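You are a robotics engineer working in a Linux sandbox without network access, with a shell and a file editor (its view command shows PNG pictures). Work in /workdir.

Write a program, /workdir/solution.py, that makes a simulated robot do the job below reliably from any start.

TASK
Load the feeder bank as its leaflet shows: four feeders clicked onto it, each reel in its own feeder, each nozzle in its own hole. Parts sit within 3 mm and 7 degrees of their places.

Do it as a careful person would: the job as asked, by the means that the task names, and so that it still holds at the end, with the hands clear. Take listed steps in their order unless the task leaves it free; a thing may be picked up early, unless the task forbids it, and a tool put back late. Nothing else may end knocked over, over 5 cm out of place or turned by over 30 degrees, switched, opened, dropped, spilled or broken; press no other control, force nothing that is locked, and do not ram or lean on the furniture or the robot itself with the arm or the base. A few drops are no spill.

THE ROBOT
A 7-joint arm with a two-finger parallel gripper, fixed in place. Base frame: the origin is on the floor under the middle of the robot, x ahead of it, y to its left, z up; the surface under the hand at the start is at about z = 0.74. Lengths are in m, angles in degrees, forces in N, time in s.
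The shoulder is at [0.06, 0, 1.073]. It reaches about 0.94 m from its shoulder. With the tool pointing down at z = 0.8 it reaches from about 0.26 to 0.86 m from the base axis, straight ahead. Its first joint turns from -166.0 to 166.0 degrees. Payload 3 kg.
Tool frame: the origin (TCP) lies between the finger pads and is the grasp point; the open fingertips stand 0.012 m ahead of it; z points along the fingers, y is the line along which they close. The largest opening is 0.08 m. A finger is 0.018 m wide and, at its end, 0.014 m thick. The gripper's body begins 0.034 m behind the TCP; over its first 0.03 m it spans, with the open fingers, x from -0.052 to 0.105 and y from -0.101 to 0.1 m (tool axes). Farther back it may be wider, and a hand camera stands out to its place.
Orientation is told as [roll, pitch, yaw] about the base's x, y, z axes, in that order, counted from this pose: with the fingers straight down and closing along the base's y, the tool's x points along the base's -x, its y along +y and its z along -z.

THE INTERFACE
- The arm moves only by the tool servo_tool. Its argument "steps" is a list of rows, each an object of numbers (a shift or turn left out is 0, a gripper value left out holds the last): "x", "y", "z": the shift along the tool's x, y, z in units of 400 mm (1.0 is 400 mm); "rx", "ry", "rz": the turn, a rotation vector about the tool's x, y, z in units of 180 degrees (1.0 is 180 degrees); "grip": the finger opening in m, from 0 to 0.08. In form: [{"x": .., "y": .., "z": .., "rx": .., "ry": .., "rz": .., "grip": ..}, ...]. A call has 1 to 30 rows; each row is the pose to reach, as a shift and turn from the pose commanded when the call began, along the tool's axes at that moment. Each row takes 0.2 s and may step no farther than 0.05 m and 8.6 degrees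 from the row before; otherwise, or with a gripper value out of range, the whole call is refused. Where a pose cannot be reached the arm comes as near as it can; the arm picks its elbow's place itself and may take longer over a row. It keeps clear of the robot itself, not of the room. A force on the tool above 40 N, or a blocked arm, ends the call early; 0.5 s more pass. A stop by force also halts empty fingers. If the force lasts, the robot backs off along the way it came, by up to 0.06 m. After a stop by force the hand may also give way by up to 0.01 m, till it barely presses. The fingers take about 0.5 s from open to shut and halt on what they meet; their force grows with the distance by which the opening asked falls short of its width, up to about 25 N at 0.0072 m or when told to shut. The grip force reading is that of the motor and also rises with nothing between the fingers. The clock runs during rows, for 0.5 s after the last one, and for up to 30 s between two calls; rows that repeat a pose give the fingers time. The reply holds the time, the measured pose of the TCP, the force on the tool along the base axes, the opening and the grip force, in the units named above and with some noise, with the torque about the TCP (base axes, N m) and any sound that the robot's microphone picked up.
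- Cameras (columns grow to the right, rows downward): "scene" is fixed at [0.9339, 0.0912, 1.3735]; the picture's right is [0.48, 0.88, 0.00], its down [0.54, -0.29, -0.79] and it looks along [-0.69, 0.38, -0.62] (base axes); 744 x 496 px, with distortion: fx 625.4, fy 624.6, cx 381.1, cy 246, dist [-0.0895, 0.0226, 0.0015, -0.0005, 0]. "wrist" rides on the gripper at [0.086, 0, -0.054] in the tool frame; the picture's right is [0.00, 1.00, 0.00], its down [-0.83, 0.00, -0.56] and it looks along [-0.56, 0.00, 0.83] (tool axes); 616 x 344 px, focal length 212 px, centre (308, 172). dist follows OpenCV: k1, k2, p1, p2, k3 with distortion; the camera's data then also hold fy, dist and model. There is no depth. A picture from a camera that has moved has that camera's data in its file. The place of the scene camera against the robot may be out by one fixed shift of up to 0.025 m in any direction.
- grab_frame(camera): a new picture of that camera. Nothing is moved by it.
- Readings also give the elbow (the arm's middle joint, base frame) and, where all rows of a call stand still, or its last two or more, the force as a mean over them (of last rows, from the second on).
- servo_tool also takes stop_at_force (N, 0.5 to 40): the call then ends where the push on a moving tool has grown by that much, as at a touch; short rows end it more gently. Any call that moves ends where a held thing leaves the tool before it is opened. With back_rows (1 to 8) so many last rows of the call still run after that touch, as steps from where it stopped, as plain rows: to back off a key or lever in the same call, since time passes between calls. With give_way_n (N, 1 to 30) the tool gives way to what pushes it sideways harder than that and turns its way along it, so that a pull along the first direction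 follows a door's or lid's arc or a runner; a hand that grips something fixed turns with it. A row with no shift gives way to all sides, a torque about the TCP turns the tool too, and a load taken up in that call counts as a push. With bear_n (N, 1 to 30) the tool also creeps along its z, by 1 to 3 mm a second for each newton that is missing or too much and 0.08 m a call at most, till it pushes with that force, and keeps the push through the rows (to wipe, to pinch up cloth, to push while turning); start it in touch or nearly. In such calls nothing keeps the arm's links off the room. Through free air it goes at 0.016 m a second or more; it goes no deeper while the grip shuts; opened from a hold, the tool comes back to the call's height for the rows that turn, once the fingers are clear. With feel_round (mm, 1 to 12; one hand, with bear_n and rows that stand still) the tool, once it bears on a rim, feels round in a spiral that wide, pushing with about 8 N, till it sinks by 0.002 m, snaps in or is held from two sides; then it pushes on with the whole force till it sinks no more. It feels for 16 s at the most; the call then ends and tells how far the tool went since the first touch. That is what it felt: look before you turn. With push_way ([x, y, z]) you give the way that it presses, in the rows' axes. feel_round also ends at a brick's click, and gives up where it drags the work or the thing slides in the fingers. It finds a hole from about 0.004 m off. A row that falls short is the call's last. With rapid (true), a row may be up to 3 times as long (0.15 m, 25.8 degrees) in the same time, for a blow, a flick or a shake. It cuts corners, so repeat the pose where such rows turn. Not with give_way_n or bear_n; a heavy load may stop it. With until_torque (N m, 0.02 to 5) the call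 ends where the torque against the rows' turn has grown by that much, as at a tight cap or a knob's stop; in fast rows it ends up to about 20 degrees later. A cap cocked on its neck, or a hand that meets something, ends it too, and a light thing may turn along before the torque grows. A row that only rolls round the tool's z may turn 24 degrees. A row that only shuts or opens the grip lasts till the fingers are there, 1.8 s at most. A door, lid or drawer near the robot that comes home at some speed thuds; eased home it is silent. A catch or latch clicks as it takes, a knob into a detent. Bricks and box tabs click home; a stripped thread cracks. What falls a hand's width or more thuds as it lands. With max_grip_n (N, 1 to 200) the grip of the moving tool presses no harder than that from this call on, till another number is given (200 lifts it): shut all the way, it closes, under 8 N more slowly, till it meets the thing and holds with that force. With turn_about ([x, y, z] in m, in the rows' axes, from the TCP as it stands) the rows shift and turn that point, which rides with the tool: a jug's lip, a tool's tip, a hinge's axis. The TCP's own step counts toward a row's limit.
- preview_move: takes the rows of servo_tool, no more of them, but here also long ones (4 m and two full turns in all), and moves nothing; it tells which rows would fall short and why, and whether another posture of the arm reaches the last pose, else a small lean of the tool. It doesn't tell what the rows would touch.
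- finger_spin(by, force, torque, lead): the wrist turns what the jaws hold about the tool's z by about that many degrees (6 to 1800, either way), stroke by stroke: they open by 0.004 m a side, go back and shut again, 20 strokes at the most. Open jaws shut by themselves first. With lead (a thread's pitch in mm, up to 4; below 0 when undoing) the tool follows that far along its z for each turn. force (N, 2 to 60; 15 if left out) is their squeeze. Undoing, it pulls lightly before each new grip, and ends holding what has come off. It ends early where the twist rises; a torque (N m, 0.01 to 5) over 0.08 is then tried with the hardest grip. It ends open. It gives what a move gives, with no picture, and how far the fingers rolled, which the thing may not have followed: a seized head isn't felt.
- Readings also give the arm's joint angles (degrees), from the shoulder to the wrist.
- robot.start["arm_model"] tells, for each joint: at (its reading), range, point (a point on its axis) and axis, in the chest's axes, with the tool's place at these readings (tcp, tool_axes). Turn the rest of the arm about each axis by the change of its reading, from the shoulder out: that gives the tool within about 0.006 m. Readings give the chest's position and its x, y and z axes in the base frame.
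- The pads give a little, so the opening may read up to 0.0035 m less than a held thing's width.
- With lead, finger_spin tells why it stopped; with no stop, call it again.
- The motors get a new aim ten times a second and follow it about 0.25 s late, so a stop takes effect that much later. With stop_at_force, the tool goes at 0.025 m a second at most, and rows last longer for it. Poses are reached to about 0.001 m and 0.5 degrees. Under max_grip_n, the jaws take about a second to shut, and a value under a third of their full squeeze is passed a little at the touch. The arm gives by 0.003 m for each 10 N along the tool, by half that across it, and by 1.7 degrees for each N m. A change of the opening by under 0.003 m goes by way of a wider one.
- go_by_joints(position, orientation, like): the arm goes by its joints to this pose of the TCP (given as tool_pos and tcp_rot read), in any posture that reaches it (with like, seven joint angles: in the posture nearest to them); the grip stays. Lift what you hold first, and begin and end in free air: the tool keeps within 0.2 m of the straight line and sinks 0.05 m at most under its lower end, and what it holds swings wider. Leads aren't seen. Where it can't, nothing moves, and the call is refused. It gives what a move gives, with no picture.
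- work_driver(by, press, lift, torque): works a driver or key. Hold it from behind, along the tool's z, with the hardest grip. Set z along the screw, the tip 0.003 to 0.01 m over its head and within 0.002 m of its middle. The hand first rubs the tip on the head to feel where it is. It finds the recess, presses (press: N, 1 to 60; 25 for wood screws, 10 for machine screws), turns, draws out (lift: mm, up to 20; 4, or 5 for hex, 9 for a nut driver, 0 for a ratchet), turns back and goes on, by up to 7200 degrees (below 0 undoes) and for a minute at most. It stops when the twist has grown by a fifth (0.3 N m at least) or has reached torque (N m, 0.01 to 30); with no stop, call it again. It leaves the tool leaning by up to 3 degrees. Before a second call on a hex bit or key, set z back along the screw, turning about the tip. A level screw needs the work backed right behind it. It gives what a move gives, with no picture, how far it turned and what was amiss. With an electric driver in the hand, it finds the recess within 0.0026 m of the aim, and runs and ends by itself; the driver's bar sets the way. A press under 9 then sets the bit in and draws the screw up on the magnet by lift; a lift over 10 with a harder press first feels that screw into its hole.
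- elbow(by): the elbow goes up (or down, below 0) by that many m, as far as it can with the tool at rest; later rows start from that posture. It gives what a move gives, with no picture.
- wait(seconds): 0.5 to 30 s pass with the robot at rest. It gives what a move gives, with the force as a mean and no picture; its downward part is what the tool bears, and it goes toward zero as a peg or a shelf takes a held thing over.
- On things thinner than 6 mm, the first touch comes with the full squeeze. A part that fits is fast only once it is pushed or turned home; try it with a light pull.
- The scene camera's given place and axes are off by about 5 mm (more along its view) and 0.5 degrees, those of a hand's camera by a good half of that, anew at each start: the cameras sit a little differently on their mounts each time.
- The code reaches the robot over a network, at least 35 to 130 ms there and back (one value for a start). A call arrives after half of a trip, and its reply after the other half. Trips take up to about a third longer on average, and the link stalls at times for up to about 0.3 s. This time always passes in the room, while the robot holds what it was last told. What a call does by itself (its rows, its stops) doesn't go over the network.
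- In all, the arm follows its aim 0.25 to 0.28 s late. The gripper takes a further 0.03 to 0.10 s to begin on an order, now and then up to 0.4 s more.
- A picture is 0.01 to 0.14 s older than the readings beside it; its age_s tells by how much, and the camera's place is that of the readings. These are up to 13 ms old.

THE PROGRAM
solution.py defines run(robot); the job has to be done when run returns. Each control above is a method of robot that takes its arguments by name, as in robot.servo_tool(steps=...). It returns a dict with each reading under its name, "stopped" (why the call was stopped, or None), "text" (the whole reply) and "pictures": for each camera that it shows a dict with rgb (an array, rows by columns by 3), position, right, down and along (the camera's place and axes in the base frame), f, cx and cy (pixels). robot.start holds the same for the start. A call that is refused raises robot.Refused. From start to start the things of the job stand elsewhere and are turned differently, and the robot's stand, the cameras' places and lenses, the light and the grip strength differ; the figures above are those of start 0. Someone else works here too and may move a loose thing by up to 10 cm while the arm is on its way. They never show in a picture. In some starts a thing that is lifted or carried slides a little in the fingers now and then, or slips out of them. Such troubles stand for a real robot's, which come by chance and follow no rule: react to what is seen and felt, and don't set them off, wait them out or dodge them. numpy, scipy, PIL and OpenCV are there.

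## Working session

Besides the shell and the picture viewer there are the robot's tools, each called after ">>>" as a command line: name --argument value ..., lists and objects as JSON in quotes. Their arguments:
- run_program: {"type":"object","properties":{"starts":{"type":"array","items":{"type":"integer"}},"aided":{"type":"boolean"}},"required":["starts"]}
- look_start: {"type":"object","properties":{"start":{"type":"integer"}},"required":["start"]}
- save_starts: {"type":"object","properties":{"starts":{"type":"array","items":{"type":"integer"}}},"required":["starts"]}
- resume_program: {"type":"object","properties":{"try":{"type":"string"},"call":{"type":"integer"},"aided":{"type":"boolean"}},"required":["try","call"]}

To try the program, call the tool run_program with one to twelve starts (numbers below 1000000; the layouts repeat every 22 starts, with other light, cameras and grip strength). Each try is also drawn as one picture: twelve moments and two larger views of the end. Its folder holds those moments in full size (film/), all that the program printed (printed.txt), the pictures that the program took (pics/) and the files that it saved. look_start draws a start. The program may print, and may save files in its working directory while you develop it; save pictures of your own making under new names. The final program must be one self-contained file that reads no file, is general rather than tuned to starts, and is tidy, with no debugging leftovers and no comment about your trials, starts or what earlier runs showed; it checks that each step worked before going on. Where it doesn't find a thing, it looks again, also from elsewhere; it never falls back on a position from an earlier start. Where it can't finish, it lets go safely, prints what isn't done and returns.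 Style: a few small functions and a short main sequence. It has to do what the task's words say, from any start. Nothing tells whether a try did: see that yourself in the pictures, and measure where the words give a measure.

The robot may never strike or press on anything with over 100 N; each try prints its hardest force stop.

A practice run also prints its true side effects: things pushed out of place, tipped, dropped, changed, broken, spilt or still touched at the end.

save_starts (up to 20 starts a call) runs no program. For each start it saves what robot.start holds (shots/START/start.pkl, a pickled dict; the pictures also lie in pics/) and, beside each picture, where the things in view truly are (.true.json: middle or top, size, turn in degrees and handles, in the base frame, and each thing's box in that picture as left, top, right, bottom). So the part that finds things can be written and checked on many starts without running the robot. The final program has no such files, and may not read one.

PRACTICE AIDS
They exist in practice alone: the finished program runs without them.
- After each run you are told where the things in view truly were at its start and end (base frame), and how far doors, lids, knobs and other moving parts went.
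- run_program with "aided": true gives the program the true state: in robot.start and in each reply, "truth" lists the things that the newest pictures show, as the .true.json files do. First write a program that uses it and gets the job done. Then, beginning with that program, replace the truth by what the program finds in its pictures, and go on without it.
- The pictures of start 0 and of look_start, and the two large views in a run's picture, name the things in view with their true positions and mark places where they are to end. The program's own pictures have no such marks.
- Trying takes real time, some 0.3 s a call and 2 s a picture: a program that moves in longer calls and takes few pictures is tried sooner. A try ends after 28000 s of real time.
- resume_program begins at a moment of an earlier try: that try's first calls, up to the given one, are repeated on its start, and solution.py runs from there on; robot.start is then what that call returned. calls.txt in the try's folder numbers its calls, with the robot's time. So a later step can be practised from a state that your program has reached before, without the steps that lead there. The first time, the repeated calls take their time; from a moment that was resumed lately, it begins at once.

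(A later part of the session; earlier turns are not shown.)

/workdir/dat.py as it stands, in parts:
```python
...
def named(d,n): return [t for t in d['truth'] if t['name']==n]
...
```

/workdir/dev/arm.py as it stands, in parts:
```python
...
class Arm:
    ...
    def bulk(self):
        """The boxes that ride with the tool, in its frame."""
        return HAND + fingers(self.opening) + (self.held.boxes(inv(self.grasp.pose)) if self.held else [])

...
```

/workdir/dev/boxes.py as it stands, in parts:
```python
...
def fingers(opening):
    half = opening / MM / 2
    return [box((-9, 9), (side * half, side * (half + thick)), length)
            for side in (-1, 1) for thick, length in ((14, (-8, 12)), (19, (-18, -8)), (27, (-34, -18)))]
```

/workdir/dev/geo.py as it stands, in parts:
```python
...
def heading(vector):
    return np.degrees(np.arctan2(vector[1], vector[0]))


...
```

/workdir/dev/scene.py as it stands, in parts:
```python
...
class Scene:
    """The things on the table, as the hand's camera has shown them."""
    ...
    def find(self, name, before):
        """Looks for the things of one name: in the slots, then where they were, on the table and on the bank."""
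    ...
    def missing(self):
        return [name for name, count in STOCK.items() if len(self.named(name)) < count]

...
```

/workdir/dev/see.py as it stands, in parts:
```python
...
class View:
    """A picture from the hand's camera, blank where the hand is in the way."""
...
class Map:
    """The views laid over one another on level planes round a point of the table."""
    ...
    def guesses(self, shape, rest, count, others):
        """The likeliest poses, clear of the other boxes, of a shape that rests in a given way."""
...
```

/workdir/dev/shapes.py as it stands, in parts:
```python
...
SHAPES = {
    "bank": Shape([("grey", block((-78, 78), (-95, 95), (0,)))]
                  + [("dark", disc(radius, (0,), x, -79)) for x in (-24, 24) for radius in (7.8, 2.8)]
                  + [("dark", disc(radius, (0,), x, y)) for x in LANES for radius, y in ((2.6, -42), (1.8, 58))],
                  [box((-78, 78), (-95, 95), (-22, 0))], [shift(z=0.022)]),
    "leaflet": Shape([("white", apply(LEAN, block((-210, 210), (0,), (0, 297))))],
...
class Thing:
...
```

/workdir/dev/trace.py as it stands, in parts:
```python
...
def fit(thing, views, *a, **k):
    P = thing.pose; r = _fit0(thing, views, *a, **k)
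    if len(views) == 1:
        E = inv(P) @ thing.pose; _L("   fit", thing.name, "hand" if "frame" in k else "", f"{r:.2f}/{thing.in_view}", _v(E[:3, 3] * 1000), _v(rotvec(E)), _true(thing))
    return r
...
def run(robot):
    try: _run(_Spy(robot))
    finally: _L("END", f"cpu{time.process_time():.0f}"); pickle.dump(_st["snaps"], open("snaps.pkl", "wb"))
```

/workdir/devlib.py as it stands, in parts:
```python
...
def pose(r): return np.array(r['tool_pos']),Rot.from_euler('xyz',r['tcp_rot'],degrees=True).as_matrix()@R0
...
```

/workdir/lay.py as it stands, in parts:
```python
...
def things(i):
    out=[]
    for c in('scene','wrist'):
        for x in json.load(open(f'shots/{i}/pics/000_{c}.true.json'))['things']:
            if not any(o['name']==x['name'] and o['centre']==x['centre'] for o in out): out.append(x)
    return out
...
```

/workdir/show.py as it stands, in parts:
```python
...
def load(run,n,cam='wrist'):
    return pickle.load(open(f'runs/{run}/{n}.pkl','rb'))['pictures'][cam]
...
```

>>> run_program --starts '[3,21]' --aided true

```text
start 3: the program ran to its end; ended at 1391 s after 909 calls; force stops 3, the hardest at 40 N; side effects: none; picture: runs/014_start3/film.png
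truly, at the start (base frame, m): feeder bank middle [0.627, 0.027, 0.751], turned -44.0 degrees; mini reel middle [0.787, -0.083, 0.793], turned -45.0 degrees; mini reel middle [0.739, -0.035, 0.793], turned -45.0 degrees; mini reel middle [0.811, -0.107, 0.793], turned -45.0 degrees; mini reel middle [0.763, -0.059, 0.793], turned -45.0 degrees; placer nozzle middle [0.64, -0.166, 0.756], turned 99.0 degrees; placer nozzle middle [0.794, 0.023, 0.756], turned 112.0 degrees; tape feeder middle [0.406, 0.173, 0.772], turned -50.0 degrees; tape feeder middle [0.428, 0.147, 0.772], turned -50.0 degrees; tape feeder middle [0.45, 0.121, 0.772], turned -50.0 degrees; tape feeder middle [0.472, 0.095, 0.772], turned -50.0 degrees; feeder stand middle [0.439, 0.134, 0.746], turned -50.0 degrees; reel stand middle [0.753, -0.093, 0.751], turned -45.0 degrees
truly, at the end (base frame, m): feeder bank middle [0.625, 0.028, 0.751], turned -44.0 degrees; mini reel middle [0.61, 0.089, 0.824], turned -44.0 degrees; mini reel middle [0.636, 0.064, 0.824], turned -44.0 degrees; mini reel middle [0.661, 0.039, 0.824], turned -44.0 degrees; mini reel middle [0.687, 0.014, 0.824], turned -44.0 degrees; placer nozzle middle [0.612, -0.132, 0.749], turned 14.0 degrees; placer nozzle middle [0.646, -0.222, 0.756], turned 129.0 degrees; tape feeder middle [0.647, 0.025, 0.781], turned -44.0 degrees; tape feeder middle [0.673, 0.0, 0.781], turned -44.0 degrees; tape feeder middle [0.596, 0.075, 0.781], turned -44.0 degrees; tape feeder middle [0.621, 0.05, 0.781], turned -44.0 degrees; reel stand middle [0.753, -0.093, 0.751], turned -45.0 degrees
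Looking again: the arm was stopped on its way.
Looking again: the feeder came loose again.
Looking again: the feeder has not clicked in.
Looking again: the feeder has not clicked in.
Looking again: the green nozzle is not between the fingers.
Looking again: no green nozzle can be taken to its place.
Looking again: no green nozzle can be taken to its place.
Looking again: no green nozzle can be taken to its place.
Looking again: no green nozzle can be taken to its place.
Looking again: no green nozzle can be taken to its place.
Looking again: no green nozzle can be taken to its place.
Looking again: no green nozzle can be taken to its place.
Not in place: green nozzle, orange nozzle.

start 21: the program ran to its end; ended at 2211 s after 1012 calls; force stops 0; side effects: none; picture: runs/014_start21/film.png
truly, at the start (base frame, m): feeder bank middle [0.475, 0.483, 0.751], turned 0.0 degrees; mini reel middle [0.665, 0.498, 0.793], turned 0.0 degrees; mini reel middle [0.597, 0.498, 0.793], turned 0.0 degrees; mini reel middle [0.699, 0.498, 0.793], turned 0.0 degrees; mini reel middle [0.631, 0.498, 0.793], turned 0.0 degrees; placer nozzle middle [0.735, 0.411, 0.756], turned -15.0 degrees; placer nozzle middle [0.629, 0.365, 0.756], turned -101.0 degrees; tape feeder middle [0.366, 0.301, 0.749], turned 61.0 degrees; tape feeder middle [0.289, 0.49, 0.772], turned 2.0 degrees; tape feeder middle [0.323, 0.491, 0.772], turned 2.0 degrees; tape feeder middle [0.357, 0.492, 0.772], turned 2.0 degrees; feeder stand middle [0.306, 0.491, 0.746], turned 2.0 degrees
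truly, at the end (base frame, m): feeder bank middle [0.475, 0.482, 0.751], turned 0.0 degrees; mini reel middle [0.665, 0.498, 0.793], turned 0.0 degrees; mini reel middle [0.597, 0.498, 0.793], turned 0.0 degrees; mini reel middle [0.699, 0.498, 0.793], turned 0.0 degrees; mini reel middle [0.631, 0.498, 0.793], turned 0.0 degrees; placer nozzle middle [0.735, 0.411, 0.756], turned -15.0 degrees; placer nozzle middle [0.629, 0.365, 0.756], turned -101.0 degrees; tape feeder middle [0.523, 0.29, 0.816], turned 89.0 degrees; tape feeder middle [0.493, 0.495, 0.781], turned 1.0 degrees; tape feeder middle [0.421, 0.495, 0.781], turned 0.0 degrees; tape feeder middle [0.457, 0.495, 0.781], turned 0.0 degrees; reel stand middle [0.648, 0.467, 0.751], turned 0.0 degrees
Looking again: the feeder has not clicked in.
Looking again: the feeder came loose again.
Looking again: the feeder has not clicked in.
Looking again: no feeder can be taken to its place.
Looking again: no feeder can be taken to its place.
Looking again: no feeder can be taken to its place.
Looking again: no feeder can be taken to its place.
Looking again: no feeder can be taken to its place.
Looking again: no feeder can be taken to its place.
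Looking again: no feeder can be taken to its place.
Looking again: no feeder can be taken to its place.
Looking again: no feeder can be taken to its place.
Not in place: feeder, white reel, blue reel, yellow reel, red reel, green nozzle, orange nozzle.
```

```bash
cd /workdir; cut -c1-230 runs/014_start3/log.txt | head -120
```

```text
   6    5.3    fit bank  0.91/172 [-0.5 0.1 -0.8] [-0.0 -0.1 0.9] TRUE[-4.7 -1.7 0.8] yaw-44.0 tilt0
  36   49.8 mount [-0.8 -1.2 -5.0] [0.13 0.15 0.02] bank [627.8 27.3 761.6] yaw-44.1 up[0.00 0.00 1.00] 0.94
  75  131.6 SURVEY 21 views; missing ['reel stand'] cpu89 leal:0.62 banb:0.94 fees:0.56 feef:0.53 feef:0.48 feef:0.46 feef:0.43 whir:0.66 blur:0.60 yelr:0.72 redr:0.69 gren:0.80 oran:0.86
  75  131.6 MOUNT feeder cost 0.9 w18 g[0 -5 40] lean 0/0 to [624 49 762] cpu101
  79  155.6    fit feeder  0.66/273 [-0.4 -0.6 0.1] [0.0 -0.0 0.6] TRUE[-0.9 -0.8 0.5] yaw-50.0 tilt0
  84  160.2    . go_by [470.2 90.9 807.2] F [-3.2 -0.7 9.6] w 0.0206 []  
 100  175.5    fit feeder hand 0.65/115 [0.7 -0.2 -0.6] [-0.2 0.1 0.2] TRUE[-0.8 0.3 1.1] yaw-44.0 tilt0
 101  176.6    fit bank  0.89/132 [0.3 -0.1 -0.2] [-0.0 0.0 0.0] TRUE[-0.6 -0.7 0.7] yaw-44.0 tilt0
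 110  189.2    . servo [619.4 46.2 801.4] F [-1.3 -0.1 1.0] w 0.0183 ['heard: snap'] stopped in row 10: it sank and bears again, or is held from two sides; the commanded pose is now the measured  
 119  196.0    fit feeder  0.71/274 [-0.3 -0.1 0.1] [0.0 0.0 0.0] TRUE[-0.1 -0.6 0.4] yaw-44.0 tilt0
 119  196.0 MOUNT feeder cost 3.5 w18 g[0 -45 40] lean 0/0 to [650 24 762] cpu103
 122  201.1    fit feeder  0.68/276 [-0.5 -1.0 0.1] [0.0 -0.0 0.4] TRUE[-1.0 -0.6 0.5] yaw-50.0 tilt0
 126  204.8    . go_by [417.9 91.2 811.2] F [-3.6 -1.6 12.5] w 0.0201 []  
 134  212.3    . go_by [415.7 92.1 793.3] F [-1.9 -1.1 7.1] w 0.0196 []  
 139  216.7    . go_by [416.7 90.1 811.6] F [0.1 0.6 -0.1] w 0.0197 [] the force on the tool passed its limit at 40 N (the readings are from after the stop); the commanded pose is n 
 139  216.7 TROUBLE mount the arm was stopped on its way ['mount', 'pick', 'enter', 'creep', 'jump']
 139  216.7 LET GO None
 162  246.2 SURVEY 6 views; missing [] cpu133 banb:0.92 leal:0.62 fees:0.71 rees:0.68 feef:0.53 feef:0.50 feef:0.48 feef:0.44 whir:0.67 blur:0.72 yelr:0.74 redr:0.74 gren:0.79 oran:0.88
 162  246.2 MOUNT feeder cost 3.2 w18 g[0 -45 40] lean 0/0 to [649 24 762] cpu142
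 168  284.9    fit feeder  0.67/277 [0.1 -0.9 0.0] [0.0 -0.0 0.8] TRUE[-1.1 -0.9 0.2] yaw-50.0 tilt0
 172  288.6    . go_by [373.1 143.7 811.0] F [-1.2 -0.2 7.8] w 0.0218 []  
 177  292.8    . go_by [372.6 144.3 810.9] F [-2.0 -1.1 8.2] w 0.022 []  
 182  297.0    . go_by [373.1 143.2 811.1] F [-1.8 -0.4 8.2] w 0.0217 []  
 190  303.8    . go_by [370.9 145.2 793.0] F [-2.3 -1.6 5.2] w 0.0221 []  
 191  304.8    . servo [371.9 145.3 793.5] F [0.2 0.1 -0.2] w 0.0179 [] stopped in row 1: the force on the tool passed its limit at 40 N (the readings are from after the stop); the c 
 198  312.8    fit feeder hand 0.55/66 [0.7 -1.0 -1.1] [-0.1 0.0 0.2] TRUE[-0.6 0.3 0.1] yaw-44.0 tilt1
 199  313.8    fit bank  0.85/125 [0.3 -0.5 -0.1] [0.0 -0.0 -0.1] TRUE[-1.6 -0.2 0.6] yaw-44.0 tilt0
 208  323.7    . servo [617.4 -7.8 802.7] F [-2.0 0.1 1.0] w 0.0179 ['heard: snap'] stopped in row 10: it sank and bears again, or is held from two sides; the commanded pose is now the measured  
 210  325.5    . servo [617.2 -7.6 801.4] F [1.0 0.3 -0.4] w 0.0221 ['heard: pop']  
 217  330.5    fit feeder  0.69/277 [-0.3 -0.2 0.1] [-0.0 -0.0 -0.1] TRUE[-0.4 -1.1 0.3] yaw-44.0 tilt0
 217  330.5 TROUBLE mount the feeder came loose again ['mount']
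 217  330.5 LET GO None
 239  357.3 SURVEY 6 views; missing [] cpu182 banb:0.89 leal:0.67 fees:0.66 rees:0.65 feef:0.53 feef:0.50 feef:0.50 feef:0.49 whir:0.68 blur:0.70 yelr:0.72 redr:0.74 gren:0.81 oran:0.84
 239  357.3 MOUNT feeder cost 3.0 w18 g[0 -45 40] lean 0/0 to [649 24 762] cpu195
 244  395.2    fit feeder  0.69/277 [0.5 -0.3 0.1] [-0.0 -0.0 -0.4] TRUE[-0.8 -0.7 0.3] yaw-44.0 tilt0
 253  404.6    . servo [617.5 -8.5 831.7] F [1.6 0.2 -2.6] w 0.018 ['heard: pop']  
 259  409.1    fit feeder hand 0.56/69 [0.4 -0.6 0.3] [0.2 0.0 0.1] TRUE[-0.6 0.5 -0.7] yaw-44.0 tilt0
 260  410.2    fit bank  0.84/125 [0.4 -0.3 -0.1] [-0.0 -0.0 -0.0] TRUE[-0.9 -0.9 0.5] yaw-44.0 tilt0
 269  420.0    . servo [617.4 -8.0 801.5] F [-0.5 0.7 0.1] w 0.018 ['heard: snap'] stopped in row 10: it sank and bears again, or is held from two sides; the commanded pose is now the measured  
 271  422.4    . servo [617.3 -8.1 801.6] F [-0.7 0.5 0.9] w 0.0219 ['heard: pop, snap']  
 278  427.5    fit feeder  0.68/277 [-0.3 -0.3 0.1] [-0.0 0.0 -0.2] TRUE[-1.7 -0.6 0.2] yaw-44.0 tilt0
 278  427.5 MOUNT feeder cost 1.3 w18 g[0 -5 40] lean 0/0 to [597 74 762] cpu196
 281  431.2    fit feeder  0.66/273 [0.2 -0.9 0.1] [0.0 0.0 0.1] TRUE[-1.0 -1.0 -0.1] yaw-50.0 tilt0
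 296  446.1    fit feeder hand 0.67/119 [0.6 -0.5 -1.6] [-0.9 0.1 0.1] TRUE[-1.0 -0.2 1.2] yaw-44.0 tilt1
 297  447.2    fit bank  0.79/82 [-0.9 -0.3 -0.1] [0.0 0.0 -0.4] TRUE[-0.3 -0.2 0.5] yaw-44.0 tilt0
 306  457.7    . servo [593.1 71.7 801.9] F [-0.1 0.1 -0.8] w 0.0177 [] stopped in row 10: it sank and bears again, or is held from two sides; the commanded pose is now the measured  
 306  457.7 TROUBLE mount the feeder has not clicked in ['mount', 'insert']
 306  457.7 LET GO feeder
 313  464.9    fit feeder hand 0.62/113 [0.6 0.6 -0.5] [0.4 0.1 0.1] TRUE[-0.9 -1.2 1.1] yaw-50.0 tilt0
 325  476.2    . servo [447.1 117.7 793.0] F [0.0 -0.1 -1.3] w 0.0177 [] stopped in row 7: the force on the tool changed by as much as was asked; the commanded pose now lies on the ro 
 326  477.2    . servo [447.3 117.9 792.9] F [-0.2 -0.4 -1.8] w 0.0177 [] stopped in row 2: the force on the tool changed by as much as was asked; the commanded pose now lies on the ro 
 356  512.3 SURVEY 6 views; missing [] cpu229 banb:0.90 leal:0.69 fees:0.65 rees:0.66 feef:0.53 feef:0.50 feef:0.49 feef:0.49 whir:0.67 blur:0.71 yelr:0.74 redr:0.74 gren:0.78 oran:0.87
 356  512.3 MOUNT feeder cost 1.3 w18 g[0 -5 40] lean 0/0 to [597 75 762] cpu236
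 362  551.6    fit feeder  0.66/273 [0.0 -1.0 0.1] [0.0 0.0 0.2] TRUE[-0.6 -0.4 -0.0] yaw-50.0 tilt0
 377  566.4    fit feeder hand 0.69/114 [0.5 -0.1 -0.7] [-0.2 0.1 0.0] TRUE[-0.7 -0.4 0.6] yaw-44.0 tilt0
 378  567.4    fit bank  0.80/82 [-0.1 -0.1 -0.1] [0.0 0.0 -0.0] TRUE[-0.2 -0.2 0.4] yaw-44.0 tilt0
 387  577.6    . servo [592.6 71.5 802.0] F [-0.5 0.4 -0.2] w 0.0178 [] stopped in row 10: it sank and bears again, or is held from two sides; the commanded pose is now the measured  
 387  577.6 TROUBLE mount the feeder has not clicked in ['mount', 'insert']
 387  577.6 LET GO feeder
 394  584.5    fit feeder hand 0.63/114 [0.6 0.9 -0.1] [0.7 0.1 0.1] TRUE[-0.4 -0.5 -0.0] yaw-50.0 tilt0
 406  595.0    . servo [447.6 117.8 799.2] F [-0.1 -0.8 -2.4] w 0.0178 [] stopped in row 3: the force on the tool changed by as much as was asked; the commanded pose now lies on the ro 
 407  596.0    . servo [447.3 117.7 798.8] F [-0.9 -0.1 -1.2] w 0.0178 [] stopped in row 2: the force on the tool changed by as much as was asked; the commanded pose now lies on the ro 
 437  630.0 SURVEY 6 views; missing [] cpu274 banb:0.89 leal:0.68 fees:0.64 rees:0.65 feef:0.51 feef:0.50 feef:0.49 feef:0.48 whir:0.65 blur:0.70 yelr:0.74 redr:0.76 gren:0.79 oran:0.86
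 437  630.0 MOUNT feeder cost 1.3 w18 g[0 -5 40] lean 0/0 to [597 75 762] cpu284
 443  668.5    fit feeder  0.66/273 [-0.1 -1.0 0.1] [0.0 0.0 0.1] TRUE[-0.7 -0.5 0.2] yaw-50.0 tilt0
 458  683.3    fit feeder hand 0.68/113 [0.5 0.1 -1.1] [-0.3 0.1 0.0] TRUE[-1.0 -0.8 0.8] yaw-44.0 tilt0
 459  684.4    fit bank  0.79/82 [-0.5 -0.1 -0.1] [0.0 0.0 0.0] TRUE[-0.6 -0.6 0.5] yaw-44.0 tilt0
 468  694.0    . servo [592.3 71.5 801.9] F [-0.5 -0.1 -0.3] w 0.0176 ['heard: snap'] stopped in row 10: it sank and bears again, or is held from two sides; the commanded pose is now the measured  
 477  701.9    fit feeder  0.71/274 [0.3 0.2 0.1] [0.0 0.0 -0.1] TRUE[-0.9 -0.3 0.3] yaw-44.0 tilt0
 477  701.9 MOUNT feeder cost 2.7 w18 g[0 -45 40] lean 0/0 to [674 -1 762] cpu286
 480  706.3    fit feeder  0.72/277 [-0.1 -1.4 0.1] [0.0 -0.0 0.0] TRUE[-0.8 -0.2 0.1] yaw-50.0 tilt0
 488  713.7    . servo [394.8 117.5 793.5] F [0.4 -1.3 0.7] w 0.0179 [] stopped in row 1: the force on the tool passed its limit at 40 N (the readings are from after the stop); the c 
 495  721.7    fit feeder hand 0.55/66 [0.5 -0.3 -0.7] [0.4 0.1 0.1] TRUE[-1.0 0.8 -0.1] yaw-44.0 tilt1
 496  722.7    fit bank  0.77/85 [0.3 -0.3 -0.0] [0.0 -0.0 -0.1] TRUE[-1.4 -0.3 0.4] yaw-44.0 tilt0
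 505  732.5    . servo [641.7 -32.8 802.6] F [0.3 0.1 -0.1] w 0.0179 ['heard: snap'] stopped in row 10: it sank and bears again, or is held from two sides; the commanded pose is now the measured  
 507  734.6    . servo [641.9 -32.7 800.9] F [0.1 -0.8 -0.3] w 0.0219 ['heard: snap']  
 514  739.6    fit feeder  0.69/276 [-0.1 -0.4 0.1] [-0.0 0.0 -0.2] TRUE[-1.0 0.2 0.2] yaw-44.0 tilt0
 514  739.6 MOUNT white reel cost 0.1 w11 g[0 0 41] lean 0/0 to [636 64 824] cpu287
 518  743.3    fit white reel  0.55/63 [1.0 -0.6 0.0] [-0.0 0.0 0.6] TRUE[-0.4 0.2 -0.1] yaw-45.0 tilt1
 535  759.4    fit bank  0.61/28 [-0.5 0.4 -0.0] [-0.0 -0.0 -0.2] TRUE[-0.6 -1.1 0.4] yaw-44.0 tilt0
 546  769.6    . servo [636.1 64.2 865.3] F [-0.7 1.1 0.4] w 0.011 [] stopped in row 7: the force on the tool changed by as much as was asked; the commanded pose now lies on the ro 
 555  776.6    fit white reel  0.54/61 [0.3 0.4 0.0] [0.0 0.0 0.5] TRUE[-0.5 -0.4 0.3] yaw-44.0 tilt2
 555  776.6 MOUNT blue reel cost 0.3 w11 g[0 0 41] lean 0/0 to [610 89 824] cpu288
 558  779.9    fit blue reel  0.51/63 [0.3 0.4 0.0] [0.0 -0.0 -0.2] TRUE[-0.4 -1.0 0.1] yaw-45.0 tilt1
 577  798.7    fit bank  0.60/29 [-0.8 0.4 -0.0] [-0.0 -0.0 -0.1] TRUE[-0.3 -1.1 0.4] yaw-44.0 tilt0
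 588  809.1    . servo [610.4 89.3 864.7] F [0.0 0.8 -0.2] w 0.0111 [] stopped in row 7: the force on the tool changed by as much as was asked; the commanded pose now lies on the ro 
 597  815.9    fit blue reel  0.64/60 [0.6 -0.3 0.0] [0.0 0.0 -0.0] TRUE[-0.9 0.0 0.3] yaw-44.0 tilt1
 597  815.9 MOUNT yellow reel cost 0.1 w11 g[0 0 41] lean 0/0 to [688 14 824] cpu288
 600  819.4    fit yellow reel  0.64/63 [-0.2 -1.3 0.0] [-0.0 0.0 0.3] TRUE[-0.5 0.9 0.1] yaw-45.0 tilt1
 616  834.5    fit bank  0.57/27 [-0.1 0.4 -0.0] [-0.0 -0.0 -0.3] TRUE[-1.0 -1.1 0.4] yaw-44.0 tilt0
 627  844.7    . servo [687.6 14.2 865.4] F [0.3 0.0 0.8] w 0.0112 [] stopped in row 7: the force on the tool changed by as much as was asked; the commanded pose now lies on the ro 
 636  851.7    fit yellow reel  0.71/60 [0.5 -1.5 -0.0] [-0.0 0.0 -0.3] TRUE[-1.4 1.2 0.2] yaw-44.0 tilt3
 636  851.7 MOUNT red reel cost 0.1 w11 g[0 0 41] lean 0/0 to [662 39 824] cpu289
 639  854.9    fit red reel  0.43/63 [0.4 0.3 0.0] [0.0 -0.0 -0.6] TRUE[-0.4 -1.1 0.2] yaw-45.0 tilt1
 658  873.6    fit bank  0.49/19 [-0.3 0.3 -0.0] [0.0 -0.0 -0.2] TRUE[-0.9 -1.0 0.4] yaw-44.0 tilt0
 669  883.8    . servo [661.8 38.7 865.3] F [0.6 1.3 1.6] w 0.0111 [] stopped in row 7: the force on the tool changed by as much as was asked; the commanded pose now lies on the ro 
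 678  890.6    fit red reel  0.70/61 [0.3 -1.1 0.0] [0.0 0.0 0.1] TRUE[-1.1 0.6 0.2] yaw-44.0 tilt1
 678  890.6 MOUNT green nozzle cost 1.1 w8 g[0 0 32] lean 1/0 to [554 -12 751] cpu292
 682  898.3    fit green nozzle  0.57/26 [0.2 0.2 0.0] [-0.0 -0.0 0.0] TRUE[-0.5 -0.8 0.5] yaw99.0 tilt0
 692  908.4 TROUBLE mount the green nozzle is not between the fingers ['mount', 'pick', 'slide', 'note']
 692  908.4 LET GO None
 716  937.0 SURVEY 6 views; missing [] cpu326 banb:0.82 leal:0.72 fees:0.62 rees:0.65 feef:0.53 feef:0.50 feef:0.48 feef:0.48 whir:0.58 blur:0.65 yelr:0.71 redr:0.62 gren:0.70 oran:0.82
 716  937.0 ASIDE orange nozzle cost 4.9 w8 g[0 0 32] lean 2/0 to [646 -222 740] cpu333
 723  976.9    fit orange nozzle  0.59/29 [-0.6 0.5 0.0] [-0.0 -0.0 -0.0] TRUE[-0.3 0.2 -0.1] yaw112.0 tilt0
 738  991.9    fit orange nozzle hand 0.41/13 [-0.2 -0.1 -0.6] [-0.4 -1.3 -0.0] TRUE[1.2 0.4 -1.3] yaw128.0 tilt1
 750 1002.9    . servo [646.9 -221.8 772.8] F [0.2 0.9 0.5] w 0.008 [] stopped in row 6: the force on the tool changed by as much as was asked; the commanded pose now lies on the ro 
 759 1009.9    fit orange nozzle  0.62/28 [-0.0 -0.3 0.0] [0.0 -0.0 -0.0] TRUE[-0.6 1.0 -0.0] yaw129.0 tilt0
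 759 1009.9 TROUBLE fill no green nozzle can be taken to its place ['fill']
 759 1009.9 LET GO None
 783 1041.3 SURVEY 6 views; missing [] cpu370 banb:0.78 leal:0.69 fees:0.62 rees:0.64 feef:0.53 feef:0.50 feef:0.50 feef:0.47 whir:0.59 blur:0.64 yelr:0.71 redr:0.63 gren:0.71 oran:0.83
 783 1041.3 TROUBLE fill no green nozzle can be taken to its place ['fill']
 783 1041.3 LET GO None
 804 1100.3 SURVEY 6 views; missing [] cpu412 banb:0.82 leal:0.68 fees:0.63 rees:0.64 feef:0.52 feef:0.50 feef:0.49 feef:0.49 whir:0.60 blur:0.64 yelr:0.69 redr:0.64 gren:0.73 oran:0.82
 804 1100.3 TROUBLE fill no green nozzle can be taken to its place ['fill']
 804 1100.3 LET GO None
 825 1157.7 SURVEY 6 views; missing [] cpu457 banb:0.84 leal:0.71 fees:0.61 rees:0.64 feef:0.51 feef:0.51 feef:0.51 feef:0.49 whir:0.57 blur:0.63 yelr:0.73 redr:0.65 gren:0.74 oran:0.83
 825 1157.7 TROUBLE fill no green nozzle can be taken to its place ['fill']
 825 1157.7 LET GO None
 846 1215.3 SURVEY 6 views; missing [] cpu505 banb:0.84 leal:0.73 fees:0.62 rees:0.64 feef:0.51 feef:0.50 feef:0.50 feef:0.49 whir:0.57 blur:0.64 yelr:0.72 redr:0.64 gren:0.72 oran:0.82
 846 1215.3 TROUBLE fill no green nozzle can be taken to its place ['fill']
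```

```bash
cd /workdir; cut -c1-230 runs/014_start21/log.txt | head -75
```

```text
   6    6.2    fit bank  0.85/172 [-6.8 -2.0 7.7] [0.0 -0.0 0.6] TRUE[3.5 2.8 -7.8] yaw0.0 tilt0
  37   54.0 mount [0.9 -2.8 6.9] [-0.31 -0.27 0.14] bank [475.2 481.7 761.4] yaw0.3 up[0.00 0.00 1.00] 0.91
  37   54.0 SURVEY 9 views; missing [] cpu68 leal:0.62 banb:0.91 fees:0.57 rees:0.52 feef:0.50 feef:0.43 feef:0.43 feef:0.78 whir:0.67 blur:0.61 yelr:0.77 redr:0.65 gren:0.63 oran:0.83
  37   54.0 ASIDE feeder cost 4.3 w45 g[-12 -36 22] lean 30/60 to [547 292 816] cpu76
  41   88.3    fit feeder  0.75/207 [0.1 0.3 0.0] [-0.2 0.0 -0.0] TRUE[-0.9 0.3 1.6] yaw61.0 tilt90
  56  105.6    fit feeder hand 0.43/89 [-1.7 1.5 -0.1] [0.1 -0.0 3.7] TRUE[0.5 -1.0 0.9] yaw89.0 tilt89
  68  116.3    . servo [525.1 280.1 852.9] F [-0.5 -0.1 0.3] w 0.0458 [] stopped in row 6: the force on the tool changed by as much as was asked; the commanded pose now lies on the ro 
  77  123.2    fit feeder  0.44/182 [1.5 0.1 2.6] [-0.0 1.0 -0.0] TRUE[-2.4 -0.1 -0.2] yaw89.0 tilt90
  77  123.2 MOUNT feeder cost 1.1 w18 g[0 -5 40] lean 75/15 to [457 495 761] cpu77
  83  132.0    . go_by [418.8 152.5 919.6] F [-0.1 0.6 0.0] w 0.0318 []  posture off 15
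  90  139.3    fit feeder  0.50/270 [-3.5 -0.0 0.8] [0.0 -0.4 -0.0] TRUE[1.2 -0.1 -1.0] yaw89.0 tilt90
 108  158.6    fit feeder hand 0.66/106 [-0.6 -1.4 -3.5] [-0.4 -0.1 -0.2] TRUE[0.8 0.5 2.0] yaw0.0 tilt1
 109  159.6    fit bank  0.69/73 [-0.5 -0.3 -0.1] [-0.0 0.0 0.1] TRUE[0.3 1.7 0.8] yaw0.0 tilt0
 118  169.4    . servo [457.7 490.7 803.8] F [0.7 -0.4 -1.4] w 0.0177 [] stopped in row 10: it sank and bears again, or is held from two sides; the commanded pose is now the measured  
 118  169.4 TROUBLE mount the feeder has not clicked in ['mount', 'insert']
 118  169.4 LET GO feeder
 128  181.3    fit feeder hand 0.67/103 [-0.1 5.1 1.4] [3.9 -0.0 -0.1] TRUE[0.9 -0.2 0.3] yaw89.0 tilt86
 140  192.3    . servo [499.6 290.0 821.7] F [-0.2 -0.3 0.7] w 0.0177 [] stopped in row 7: the force on the tool changed by as much as was asked; the commanded pose now lies on the ro 
 141  193.3    . servo [499.5 289.9 821.6] F [-1.1 0.2 0.4] w 0.0177 [] stopped in row 2: the force on the tool changed by as much as was asked; the commanded pose now lies on the ro 
 208  329.5 SURVEY 18 views; missing ['feeder'] cpu262 banb:0.86 leal:0.67 fees:0.66 rees:0.59 feef:0.49 feef:0.44 feef:0.43 whir:0.64 blur:0.71 yelr:0.74 redr:0.64 gren:0.60 oran:0.80
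 208  329.5 MOUNT feeder cost 0.4 w18 g[0 -5 40] lean 0/0 to [457 494 761] cpu264
 212  365.2    fit feeder  0.62/271 [-1.1 0.4 0.0] [0.0 -0.0 0.3] TRUE[0.8 0.3 0.3] yaw2.0 tilt0
 217  369.6    . go_by [356.6 487.0 806.7] F [-0.4 -0.7 7.2] w 0.0216 []  
 223  374.4    . go_by [356.1 487.2 806.8] F [-0.3 -2.8 7.4] w 0.0216 []  
 239  388.9    fit feeder hand 0.65/95 [-0.7 -0.3 -1.2] [-0.4 -0.1 -0.2] TRUE[1.1 0.9 1.6] yaw0.0 tilt0
 240  389.9    fit bank  0.87/132 [-0.9 0.2 -0.2] [-0.0 0.0 -0.0] TRUE[0.7 0.5 0.9] yaw0.0 tilt0
 249  399.3    . servo [457.2 489.7 801.6] F [-0.3 -2.0 1.6] w 0.0178 ['heard: snap'] stopped in row 10: it sank and bears again, or is held from two sides; the commanded pose is now the measured  
 258  406.1    fit feeder  0.70/271 [-0.7 0.6 0.1] [-0.0 -0.0 0.0] TRUE[0.7 0.3 0.6] yaw0.0 tilt0
 258  406.1 MOUNT feeder cost 4.0 w18 g[0 -45 44] lean 15/15 to [493 494 761] cpu266
 261  410.8    fit feeder  0.53/276 [-1.1 -0.2 0.0] [0.0 -0.0 0.5] TRUE[1.0 1.1 0.3] yaw2.0 tilt0
 276  425.1    fit feeder hand 0.48/115 [-0.4 0.1 -0.8] [-0.1 -0.0 -0.2] TRUE[0.5 1.2 1.6] yaw0.0 tilt0
 277  426.1    fit bank  0.82/141 [-0.5 0.3 -0.2] [-0.0 -0.0 -0.1] TRUE[0.4 0.4 0.9] yaw0.0 tilt0
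 286  436.3    . servo [493.6 449.2 805.7] F [-1.1 -0.7 -1.2] w 0.0177 ['heard: snap'] stopped in row 10: it sank and bears again, or is held from two sides; the commanded pose is now the measured  
 287  437.1    . servo [493.6 449.3 805.6] F [-0.2 -0.6 1.3] w 0.0177 ['heard: pop']  
 288  438.2    . servo [493.4 449.3 803.5] F [0.0 0.2 0.4] w 0.022 ['heard: snap']  
 295  443.4    fit feeder  0.59/273 [-0.9 0.3 0.1] [-0.0 -0.0 -0.1] TRUE[0.9 0.4 0.6] yaw0.0 tilt0
 295  443.4 MOUNT feeder cost 0.5 w18 g[0 -5 40] lean 0/0 to [421 494 761] cpu267
 298  446.4    fit feeder  0.67/271 [-1.0 0.5 0.0] [0.0 -0.0 0.8] TRUE[1.1 1.2 0.4] yaw2.0 tilt0
 313  460.4    fit feeder hand 0.66/93 [-0.6 0.3 -1.0] [-0.2 -0.1 -0.2] TRUE[0.8 0.6 1.8] yaw0.0 tilt1
 314  461.3    fit bank  0.74/79 [-1.1 0.6 -0.0] [-0.0 0.0 -0.1] TRUE[0.9 0.2 0.7] yaw0.0 tilt0
 323  470.8    . servo [420.9 489.0 801.5] F [0.1 1.0 -0.4] w 0.0176 ['heard: snap'] stopped in row 10: it sank and bears again, or is held from two sides; the commanded pose is now the measured  
 325  473.2    . servo [420.9 489.0 801.5] F [0.3 0.0 0.0] w 0.0219 ['heard: pop']  
 332  478.0    fit feeder  0.70/272 [-0.9 0.5 0.1] [-0.0 -0.0 0.0] TRUE[0.9 0.7 0.6] yaw0.0 tilt0
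 332  478.0 TROUBLE mount the feeder came loose again ['mount']
 332  478.0 LET GO None
 388  607.9 SURVEY 18 views; missing ['feeder'] cpu457 banb:0.79 leal:0.65 fees:0.58 rees:0.58 feef:0.47 feef:0.46 feef:0.45 whir:0.65 blur:0.68 yelr:0.75 redr:0.64 gren:0.54 oran:0.78
 388  607.9 MOUNT feeder cost 0.8 w18 g[0 -5 40] lean 0/0 to [421 494 761] cpu459
 392  642.6    fit feeder  0.70/271 [-1.0 -0.2 0.1] [-0.0 -0.0 -0.0] TRUE[1.0 1.0 0.5] yaw0.0 tilt0
 400  649.6    . servo [419.8 488.8 801.8] F [1.2 -0.6 -0.9] w 0.0178 ['heard: pop']  
 407  656.0    fit feeder hand 0.68/94 [-0.5 0.8 -1.0] [-0.2 -0.0 -0.2] TRUE[0.1 0.5 1.5] yaw0.0 tilt0
 408  657.0    fit bank  0.72/79 [-1.3 0.4 0.0] [-0.0 -0.0 0.1] TRUE[0.5 0.5 0.7] yaw0.0 tilt0
 417  666.3    . servo [420.1 488.1 801.6] F [-0.4 0.4 -0.6] w 0.0178 [] stopped in row 10: it sank and bears again, or is held from two sides; the commanded pose is now the measured  
 417  666.3 TROUBLE mount the feeder has not clicked in ['mount', 'insert']
 417  666.3 LET GO feeder
 424  672.2    fit feeder hand 0.67/93 [-0.5 0.2 -1.2] [-0.4 -0.0 -0.2] TRUE[0.5 1.1 1.1] yaw1.0 tilt0
 436  682.0    . servo [420.1 488.8 808.8] F [0.6 -1.0 -2.4] w 0.0178 [] stopped in row 2: the force on the tool changed by as much as was asked; the commanded pose now lies on the ro 
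 437  683.0    . servo [420.0 488.6 808.4] F [0.3 -0.5 -2.1] w 0.0178 [] stopped in row 2: the force on the tool changed by as much as was asked; the commanded pose now lies on the ro 
 484  767.5 SURVEY 12 views; missing [] cpu567 banb:0.78 leal:0.64 fees:0.59 rees:0.58 feef:0.47 feef:0.44 feef:0.43 whir:0.60 blur:0.67 yelr:0.73 redr:0.66 gren:0.59 oran:0.81 feef:0.50
 484  767.5 MOUNT feeder cost 0.8 w18 g[0 -5 40] lean 0/0 to [420 494 761] cpu570
 490  805.5    fit feeder  0.69/274 [-1.4 0.1 0.1] [0.0 0.0 0.1] TRUE[0.8 1.3 1.3] yaw1.0 tilt1
 505  819.0    fit feeder hand 0.66/95 [-0.7 -0.0 -0.6] [0.3 -0.1 -0.3] TRUE[0.9 1.2 1.0] yaw0.0 tilt1
 506  820.0    fit bank  0.70/78 [-1.1 0.2 -0.0] [-0.0 -0.0 0.0] TRUE[0.9 0.8 0.7] yaw0.0 tilt0
 515  828.6    . servo [420.2 489.1 801.2] F [-0.4 -1.1 0.6] w 0.0175 ['heard: snap'] stopped in row 9: it sank and bears again, or is held from two sides; the commanded pose is now the measured o 
 524  835.9    fit feeder  0.70/271 [0.0 0.5 0.1] [-0.0 -0.0 0.0] TRUE[0.9 1.0 0.6] yaw0.0 tilt0
 524  835.9 TROUBLE fill no feeder can be taken to its place ['fill']
 524  835.9 LET GO None
 580  969.9 SURVEY 18 views; missing ['feeder'] cpu763 banb:0.81 leal:0.66 fees:0.58 rees:0.58 feef:0.47 feef:0.45 feef:0.44 whir:0.65 blur:0.68 yelr:0.74 redr:0.67 gren:0.62 oran:0.79
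 580  969.9 TROUBLE fill no feeder can be taken to its place ['fill']
 580  969.9 LET GO None
 634 1126.4 SURVEY 18 views; missing ['feeder'] cpu965 banb:0.81 leal:0.67 fees:0.58 rees:0.58 feef:0.46 feef:0.45 feef:0.44 whir:0.65 blur:0.66 yelr:0.73 redr:0.67 gren:0.57 oran:0.79
 634 1126.4 TROUBLE fill no feeder can be taken to its place ['fill']
 634 1126.4 LET GO None
 688 1280.7 SURVEY 18 views; missing ['feeder'] cpu1164 banb:0.83 leal:0.67 fees:0.58 rees:0.58 feef:0.45 feef:0.44 feef:0.43 whir:0.63 blur:0.68 yelr:0.73 redr:0.62 gren:0.58 oran:0.80
 688 1280.7 TROUBLE fill no feeder can be taken to its place ['fill']
 688 1280.7 LET GO None
```

```bash
cd /workdir; for r in runs/014_start3 runs/014_start21; do ls -l --time-style=full-iso $r | cut -c24-; ls $r/pics | wc -l; ls -l --time-style=full-iso $r/pics/*wrist.png | awk '{print substr($7,1,8), $9}' | sed 's/runs.*pics.//' | head -30 | tr '\n' ' '; echo; tail -1 $r/log.txt; done; nproc; uptime
```

```text
t    22242 1970-01-01 00:00:00.000000000 +0000 calls.txt
t     4096 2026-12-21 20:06:42.636704343 +0000 film
t  1582739 1970-01-01 00:00:00.000000000 +0000 film.png
t    14117 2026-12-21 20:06:00.083884471 +0000 log.txt
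t    12288 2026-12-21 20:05:21.607768305 +0000 pics
t      692 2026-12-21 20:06:00.083884471 +0000 printed.txt
t 38520153 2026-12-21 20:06:00.128702878 +0000 snaps.pkl
t    50420 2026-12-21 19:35:04.688872351 +0000 solution.py
t   380519 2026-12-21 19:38:31.272105351 +0000 world0075.pkl
t   380694 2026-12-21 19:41:20.364538463 +0000 world0162.pkl
t   380694 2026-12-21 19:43:30.740656373 +0000 world0239.pkl
t   380694 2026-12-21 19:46:31.640908260 +0000 world0356.pkl
t   380694 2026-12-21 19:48:45.970867130 +0000 world0437.pkl
t   380694 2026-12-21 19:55:06.226682096 +0000 world0716.pkl
t   380694 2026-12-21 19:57:15.748684806 +0000 world0783.pkl
t   380694 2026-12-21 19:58:34.123900111 +0000 world0804.pkl
t   380694 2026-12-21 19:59:56.275878061 +0000 world0825.pkl
t   380694 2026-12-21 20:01:26.877031948 +0000 world0846.pkl
t   380694 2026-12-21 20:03:02.386106176 +0000 world0867.pkl
t   380694 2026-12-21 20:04:32.219913821 +0000 world0888.pkl
t   380694 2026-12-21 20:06:00.083884471 +0000 world0909.pkl
268
00:00:00 000_wrist.png 00:00:00 007_wrist.png 00:00:00 009_wrist.png 00:00:00 011_wrist.png 00:00:00 014_wrist.png 00:00:00 021_wrist.png 00:00:00 024_wrist.png 00:00:00 026_wrist.png 00:00:00 029_wrist.png 00:00:00 036_wrist.png 00:00:00 043_wrist.png 00:00:00 054_wrist.png 00:00:00 057_wrist.png 00:00:00 059_wrist.png 00:00:00 065_wrist.png 00:00:00 068_wrist.png 00:00:00 070_wrist.png 00:00:00 074_wrist.png 00:00:00 076_wrist.png 00:00:00 078_wrist.png 00:00:00 086_wrist.png 00:00:00 088_wrist.png 00:00:00 090_wrist.png 00:00:00 095_wrist.png 00:00:00 118_wrist.png 00:00:00 139_wrist.png 00:00:00 143_wrist.png 00:00:00 171_wrist.png 00:00:00 173_wrist.png 00:00:00 175_wrist.png 
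 909 1390.5 END cpu658

t    24952 1970-01-01 00:00:00.000000000 +0000 calls.txt
t     4096 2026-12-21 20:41:40.252776636 +0000 film
t  1631295 1970-01-01 00:00:00.000000000 +0000 film.png
t     9728 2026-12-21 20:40:41.732858338 +0000 log.txt
t    20480 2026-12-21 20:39:36.408984122 +0000 pics
t      701 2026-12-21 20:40:41.732858338 +0000 printed.txt
t 71608557 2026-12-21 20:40:41.792774622 +0000 snaps.pkl
t    50420 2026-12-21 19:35:05.426447857 +0000 solution.py
t   380575 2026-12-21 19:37:03.845776489 +0000 world0037.pkl
t   380411 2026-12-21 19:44:38.424824134 +0000 world0208.pkl
t   380411 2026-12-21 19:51:32.480795449 +0000 world0388.pkl
t   380575 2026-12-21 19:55:38.414743063 +0000 world0484.pkl
t   380411 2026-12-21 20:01:29.319358094 +0000 world0580.pkl
t   380411 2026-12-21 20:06:40.482557354 +0000 world0634.pkl
t   380411 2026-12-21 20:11:30.452714263 +0000 world0688.pkl
t   380411 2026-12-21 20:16:17.712330119 +0000 world0742.pkl
t   380411 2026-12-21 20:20:56.895780887 +0000 world0796.pkl
t   380411 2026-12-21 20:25:51.507859780 +0000 world0850.pkl
t   380411 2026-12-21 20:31:25.604064901 +0000 world0904.pkl
t   380411 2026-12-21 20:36:25.412461698 +0000 world0958.pkl
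t   380411 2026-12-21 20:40:41.732858338 +0000 world1012.pkl
486
00:00:00 000_wrist.png 00:00:00 007_wrist.png 00:00:00 011_wrist.png 00:00:00 013_wrist.png 00:00:00 016_wrist.png 00:00:00 023_wrist.png 00:00:00 026_wrist.png 00:00:00 028_wrist.png 00:00:00 031_wrist.png 00:00:00 038_wrist.png 00:00:00 045_wrist.png 00:00:00 050_wrist.png 00:00:00 068_wrist.png 00:00:00 092_wrist.png 00:00:00 1000_wrist.png 00:00:00 1004_wrist.png 00:00:00 1006_wrist.png 00:00:00 1008_wrist.png 00:00:00 1014_wrist.png 00:00:00 1016_wrist.png 00:00:00 1018_wrist.png 00:00:00 1024_wrist.png 00:00:00 1026_wrist.png 00:00:00 1028_wrist.png 00:00:00 1034_wrist.png 00:00:00 1036_wrist.png 00:00:00 1038_wrist.png 00:00:00 1042_wrist.png 00:00:00 1044_wrist.png 00:00:00 1047_wrist.png 
1012 2211.3 END cpu2348
2
 20:44:36 up  3:07,  0 users,  load average: 0.02, 0.33, 0.57
```

View /workdir/runs/014_start3/film.png

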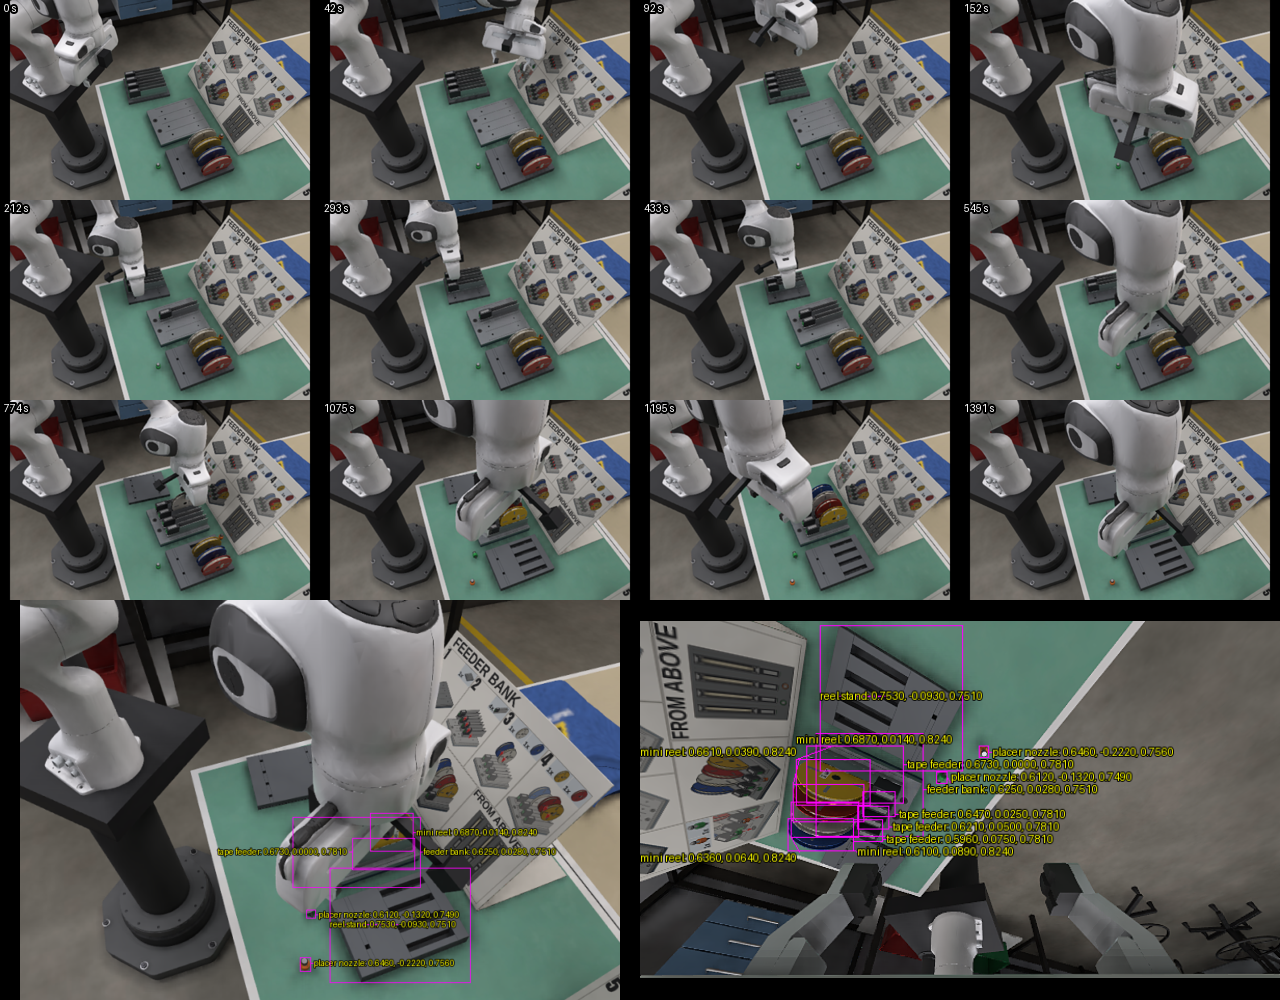

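```bash
cd /workdir; cat >> dat.py <<'EOF'
def snaps(run):
    S=pickle.load(open(f'/workdir/runs/{run}/snaps.pkl','rb'))
    return {s['n']:s for s in S}
def sview(s,mount=None):
    rgb=cv2.imdecode(s['jpg'],1); v=View(dict(s['pic'],rgb=rgb),[s['hand']@b for b in fingers(s['opening'])],s['mat']); v.rgb=rgb
    M=s['mount'] if mount is None else mount
    if M is not None: v.pose=v.given@M
    return v
def sthings(s): return [Thing(*t) for t in s['things']]
def wload(run,n): 
    w=pickle.load(open(f'/workdir/runs/{run}/world{n:04d}.pkl','rb')); w['things']=[Thing(*t) for t in w['things']]; return w
EOF
cat > t11.py <<'EOF'
from dat import *
import cProfile,pstats
S=snaps('014_start3'); ns=[n for n in S if 6<n<=36]; print(ns); M=S[79]['mount']; V=[sview(S[n],M) for n in ns]
s=Scene(None); s.views=V; w=wload('014_start3',75); s.bank=[t for t in w['things'] if t.name=='bank'][0]; s.map=Map(V,s.bank.pose[:2,3],.46)
def go():
    for name in s.missing():
        t0=time.time(); s.find(name,[s.bank]); print(name,'%.1f'%(time.time()-t0),[round(float(t.support),2) for t in s.named(name)])
cProfile.run('go()','/tmp/prof'); pstats.Stats('/tmp/prof').sort_stats('tottime').print_stats(12)
sh=SHAPES['reel stand']; s.things=s.things[:3]
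for P in s.map.guesses(sh,sh.rests[0],6,s.bulk()):
    t=Thing('reel stand',P); print(P[:2,3]*1000,heading(P[:3,0]),fit(t,V,s.bulk()),t.pose[:2,3]*1000)
EOF
OMP_NUM_THREADS=1 python3 t11.py 2>&1 | cut -c1-150 | grep -v '^$'
```

```text
[8, 10, 12, 18, 20, 22, 24, 30, 36]
bank 8.1 [0.94]
leaflet 7.9 [0.73]
feeder stand 4.1 [0.56]
reel stand 3.8 []
feeder 6.4 [0.53, 0.48, 0.46, 0.43]
white reel 6.3 [0.66]
blue reel 6.9 [0.6]
yellow reel 5.9 [0.72]
red reel 8.1 [0.68]
green nozzle 4.4 [0.8]
orange nozzle 4.2 [0.86]
Mon Dec 21 20:46:59 2026    /tmp/prof
         7007800 function calls (7007792 primitive calls) in 66.015 seconds
   Ordered by: internal time
   List reduced from 207 to 12 due to restriction <12>
   ncalls  tottime  percall  cumtime  percall filename:lineno(function)
    96556   23.013    0.000   30.563    0.000 see:182(<genexpr>)
     1692    4.276    0.003    4.276    0.003 {warpPerspective}
      956    3.629    0.004   34.191    0.036 {built-in method builtins.sum}
     3600    3.516    0.001   26.020    0.007 see:87(edges)
   165959    2.475    0.000    2.475    0.000 {method 'reduce' of 'numpy.ufunc' objects}
    13370    2.122    0.000    9.070    0.001 see:70(outline)
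     3830    1.999    0.001    1.999    0.001 {method 'sort' of 'numpy.ndarray' objects}
    40606    1.494    0.000    1.508    0.000 geo:32(apply)
    26280    1.280    0.000    3.932    0.000 see:45(project)
   243474    1.121    0.000    1.121    0.000 {built-in method numpy.array}
     3830    0.977    0.000    4.679    0.001 see:59(hidden)
[326.75 401.33] 56.25 0.09427190492686713 [340.06 393.88]
[317.75 437.33] -37.500000000000014 0.15366402003314092 [317.92 431.6 ]
[317.75 437.33] 142.5 0.15366402003314092 [317.92 431.6 ]
[299.75 452.33] 142.5 0.12681135173530608 [305.73 453.45]
[752.75 -87.67] 135.0 0.570413847183193 [753.85 -92.81]
[296.75 422.33] -127.50000000000001 0.13256191183441565 [284.42 433.81]
```

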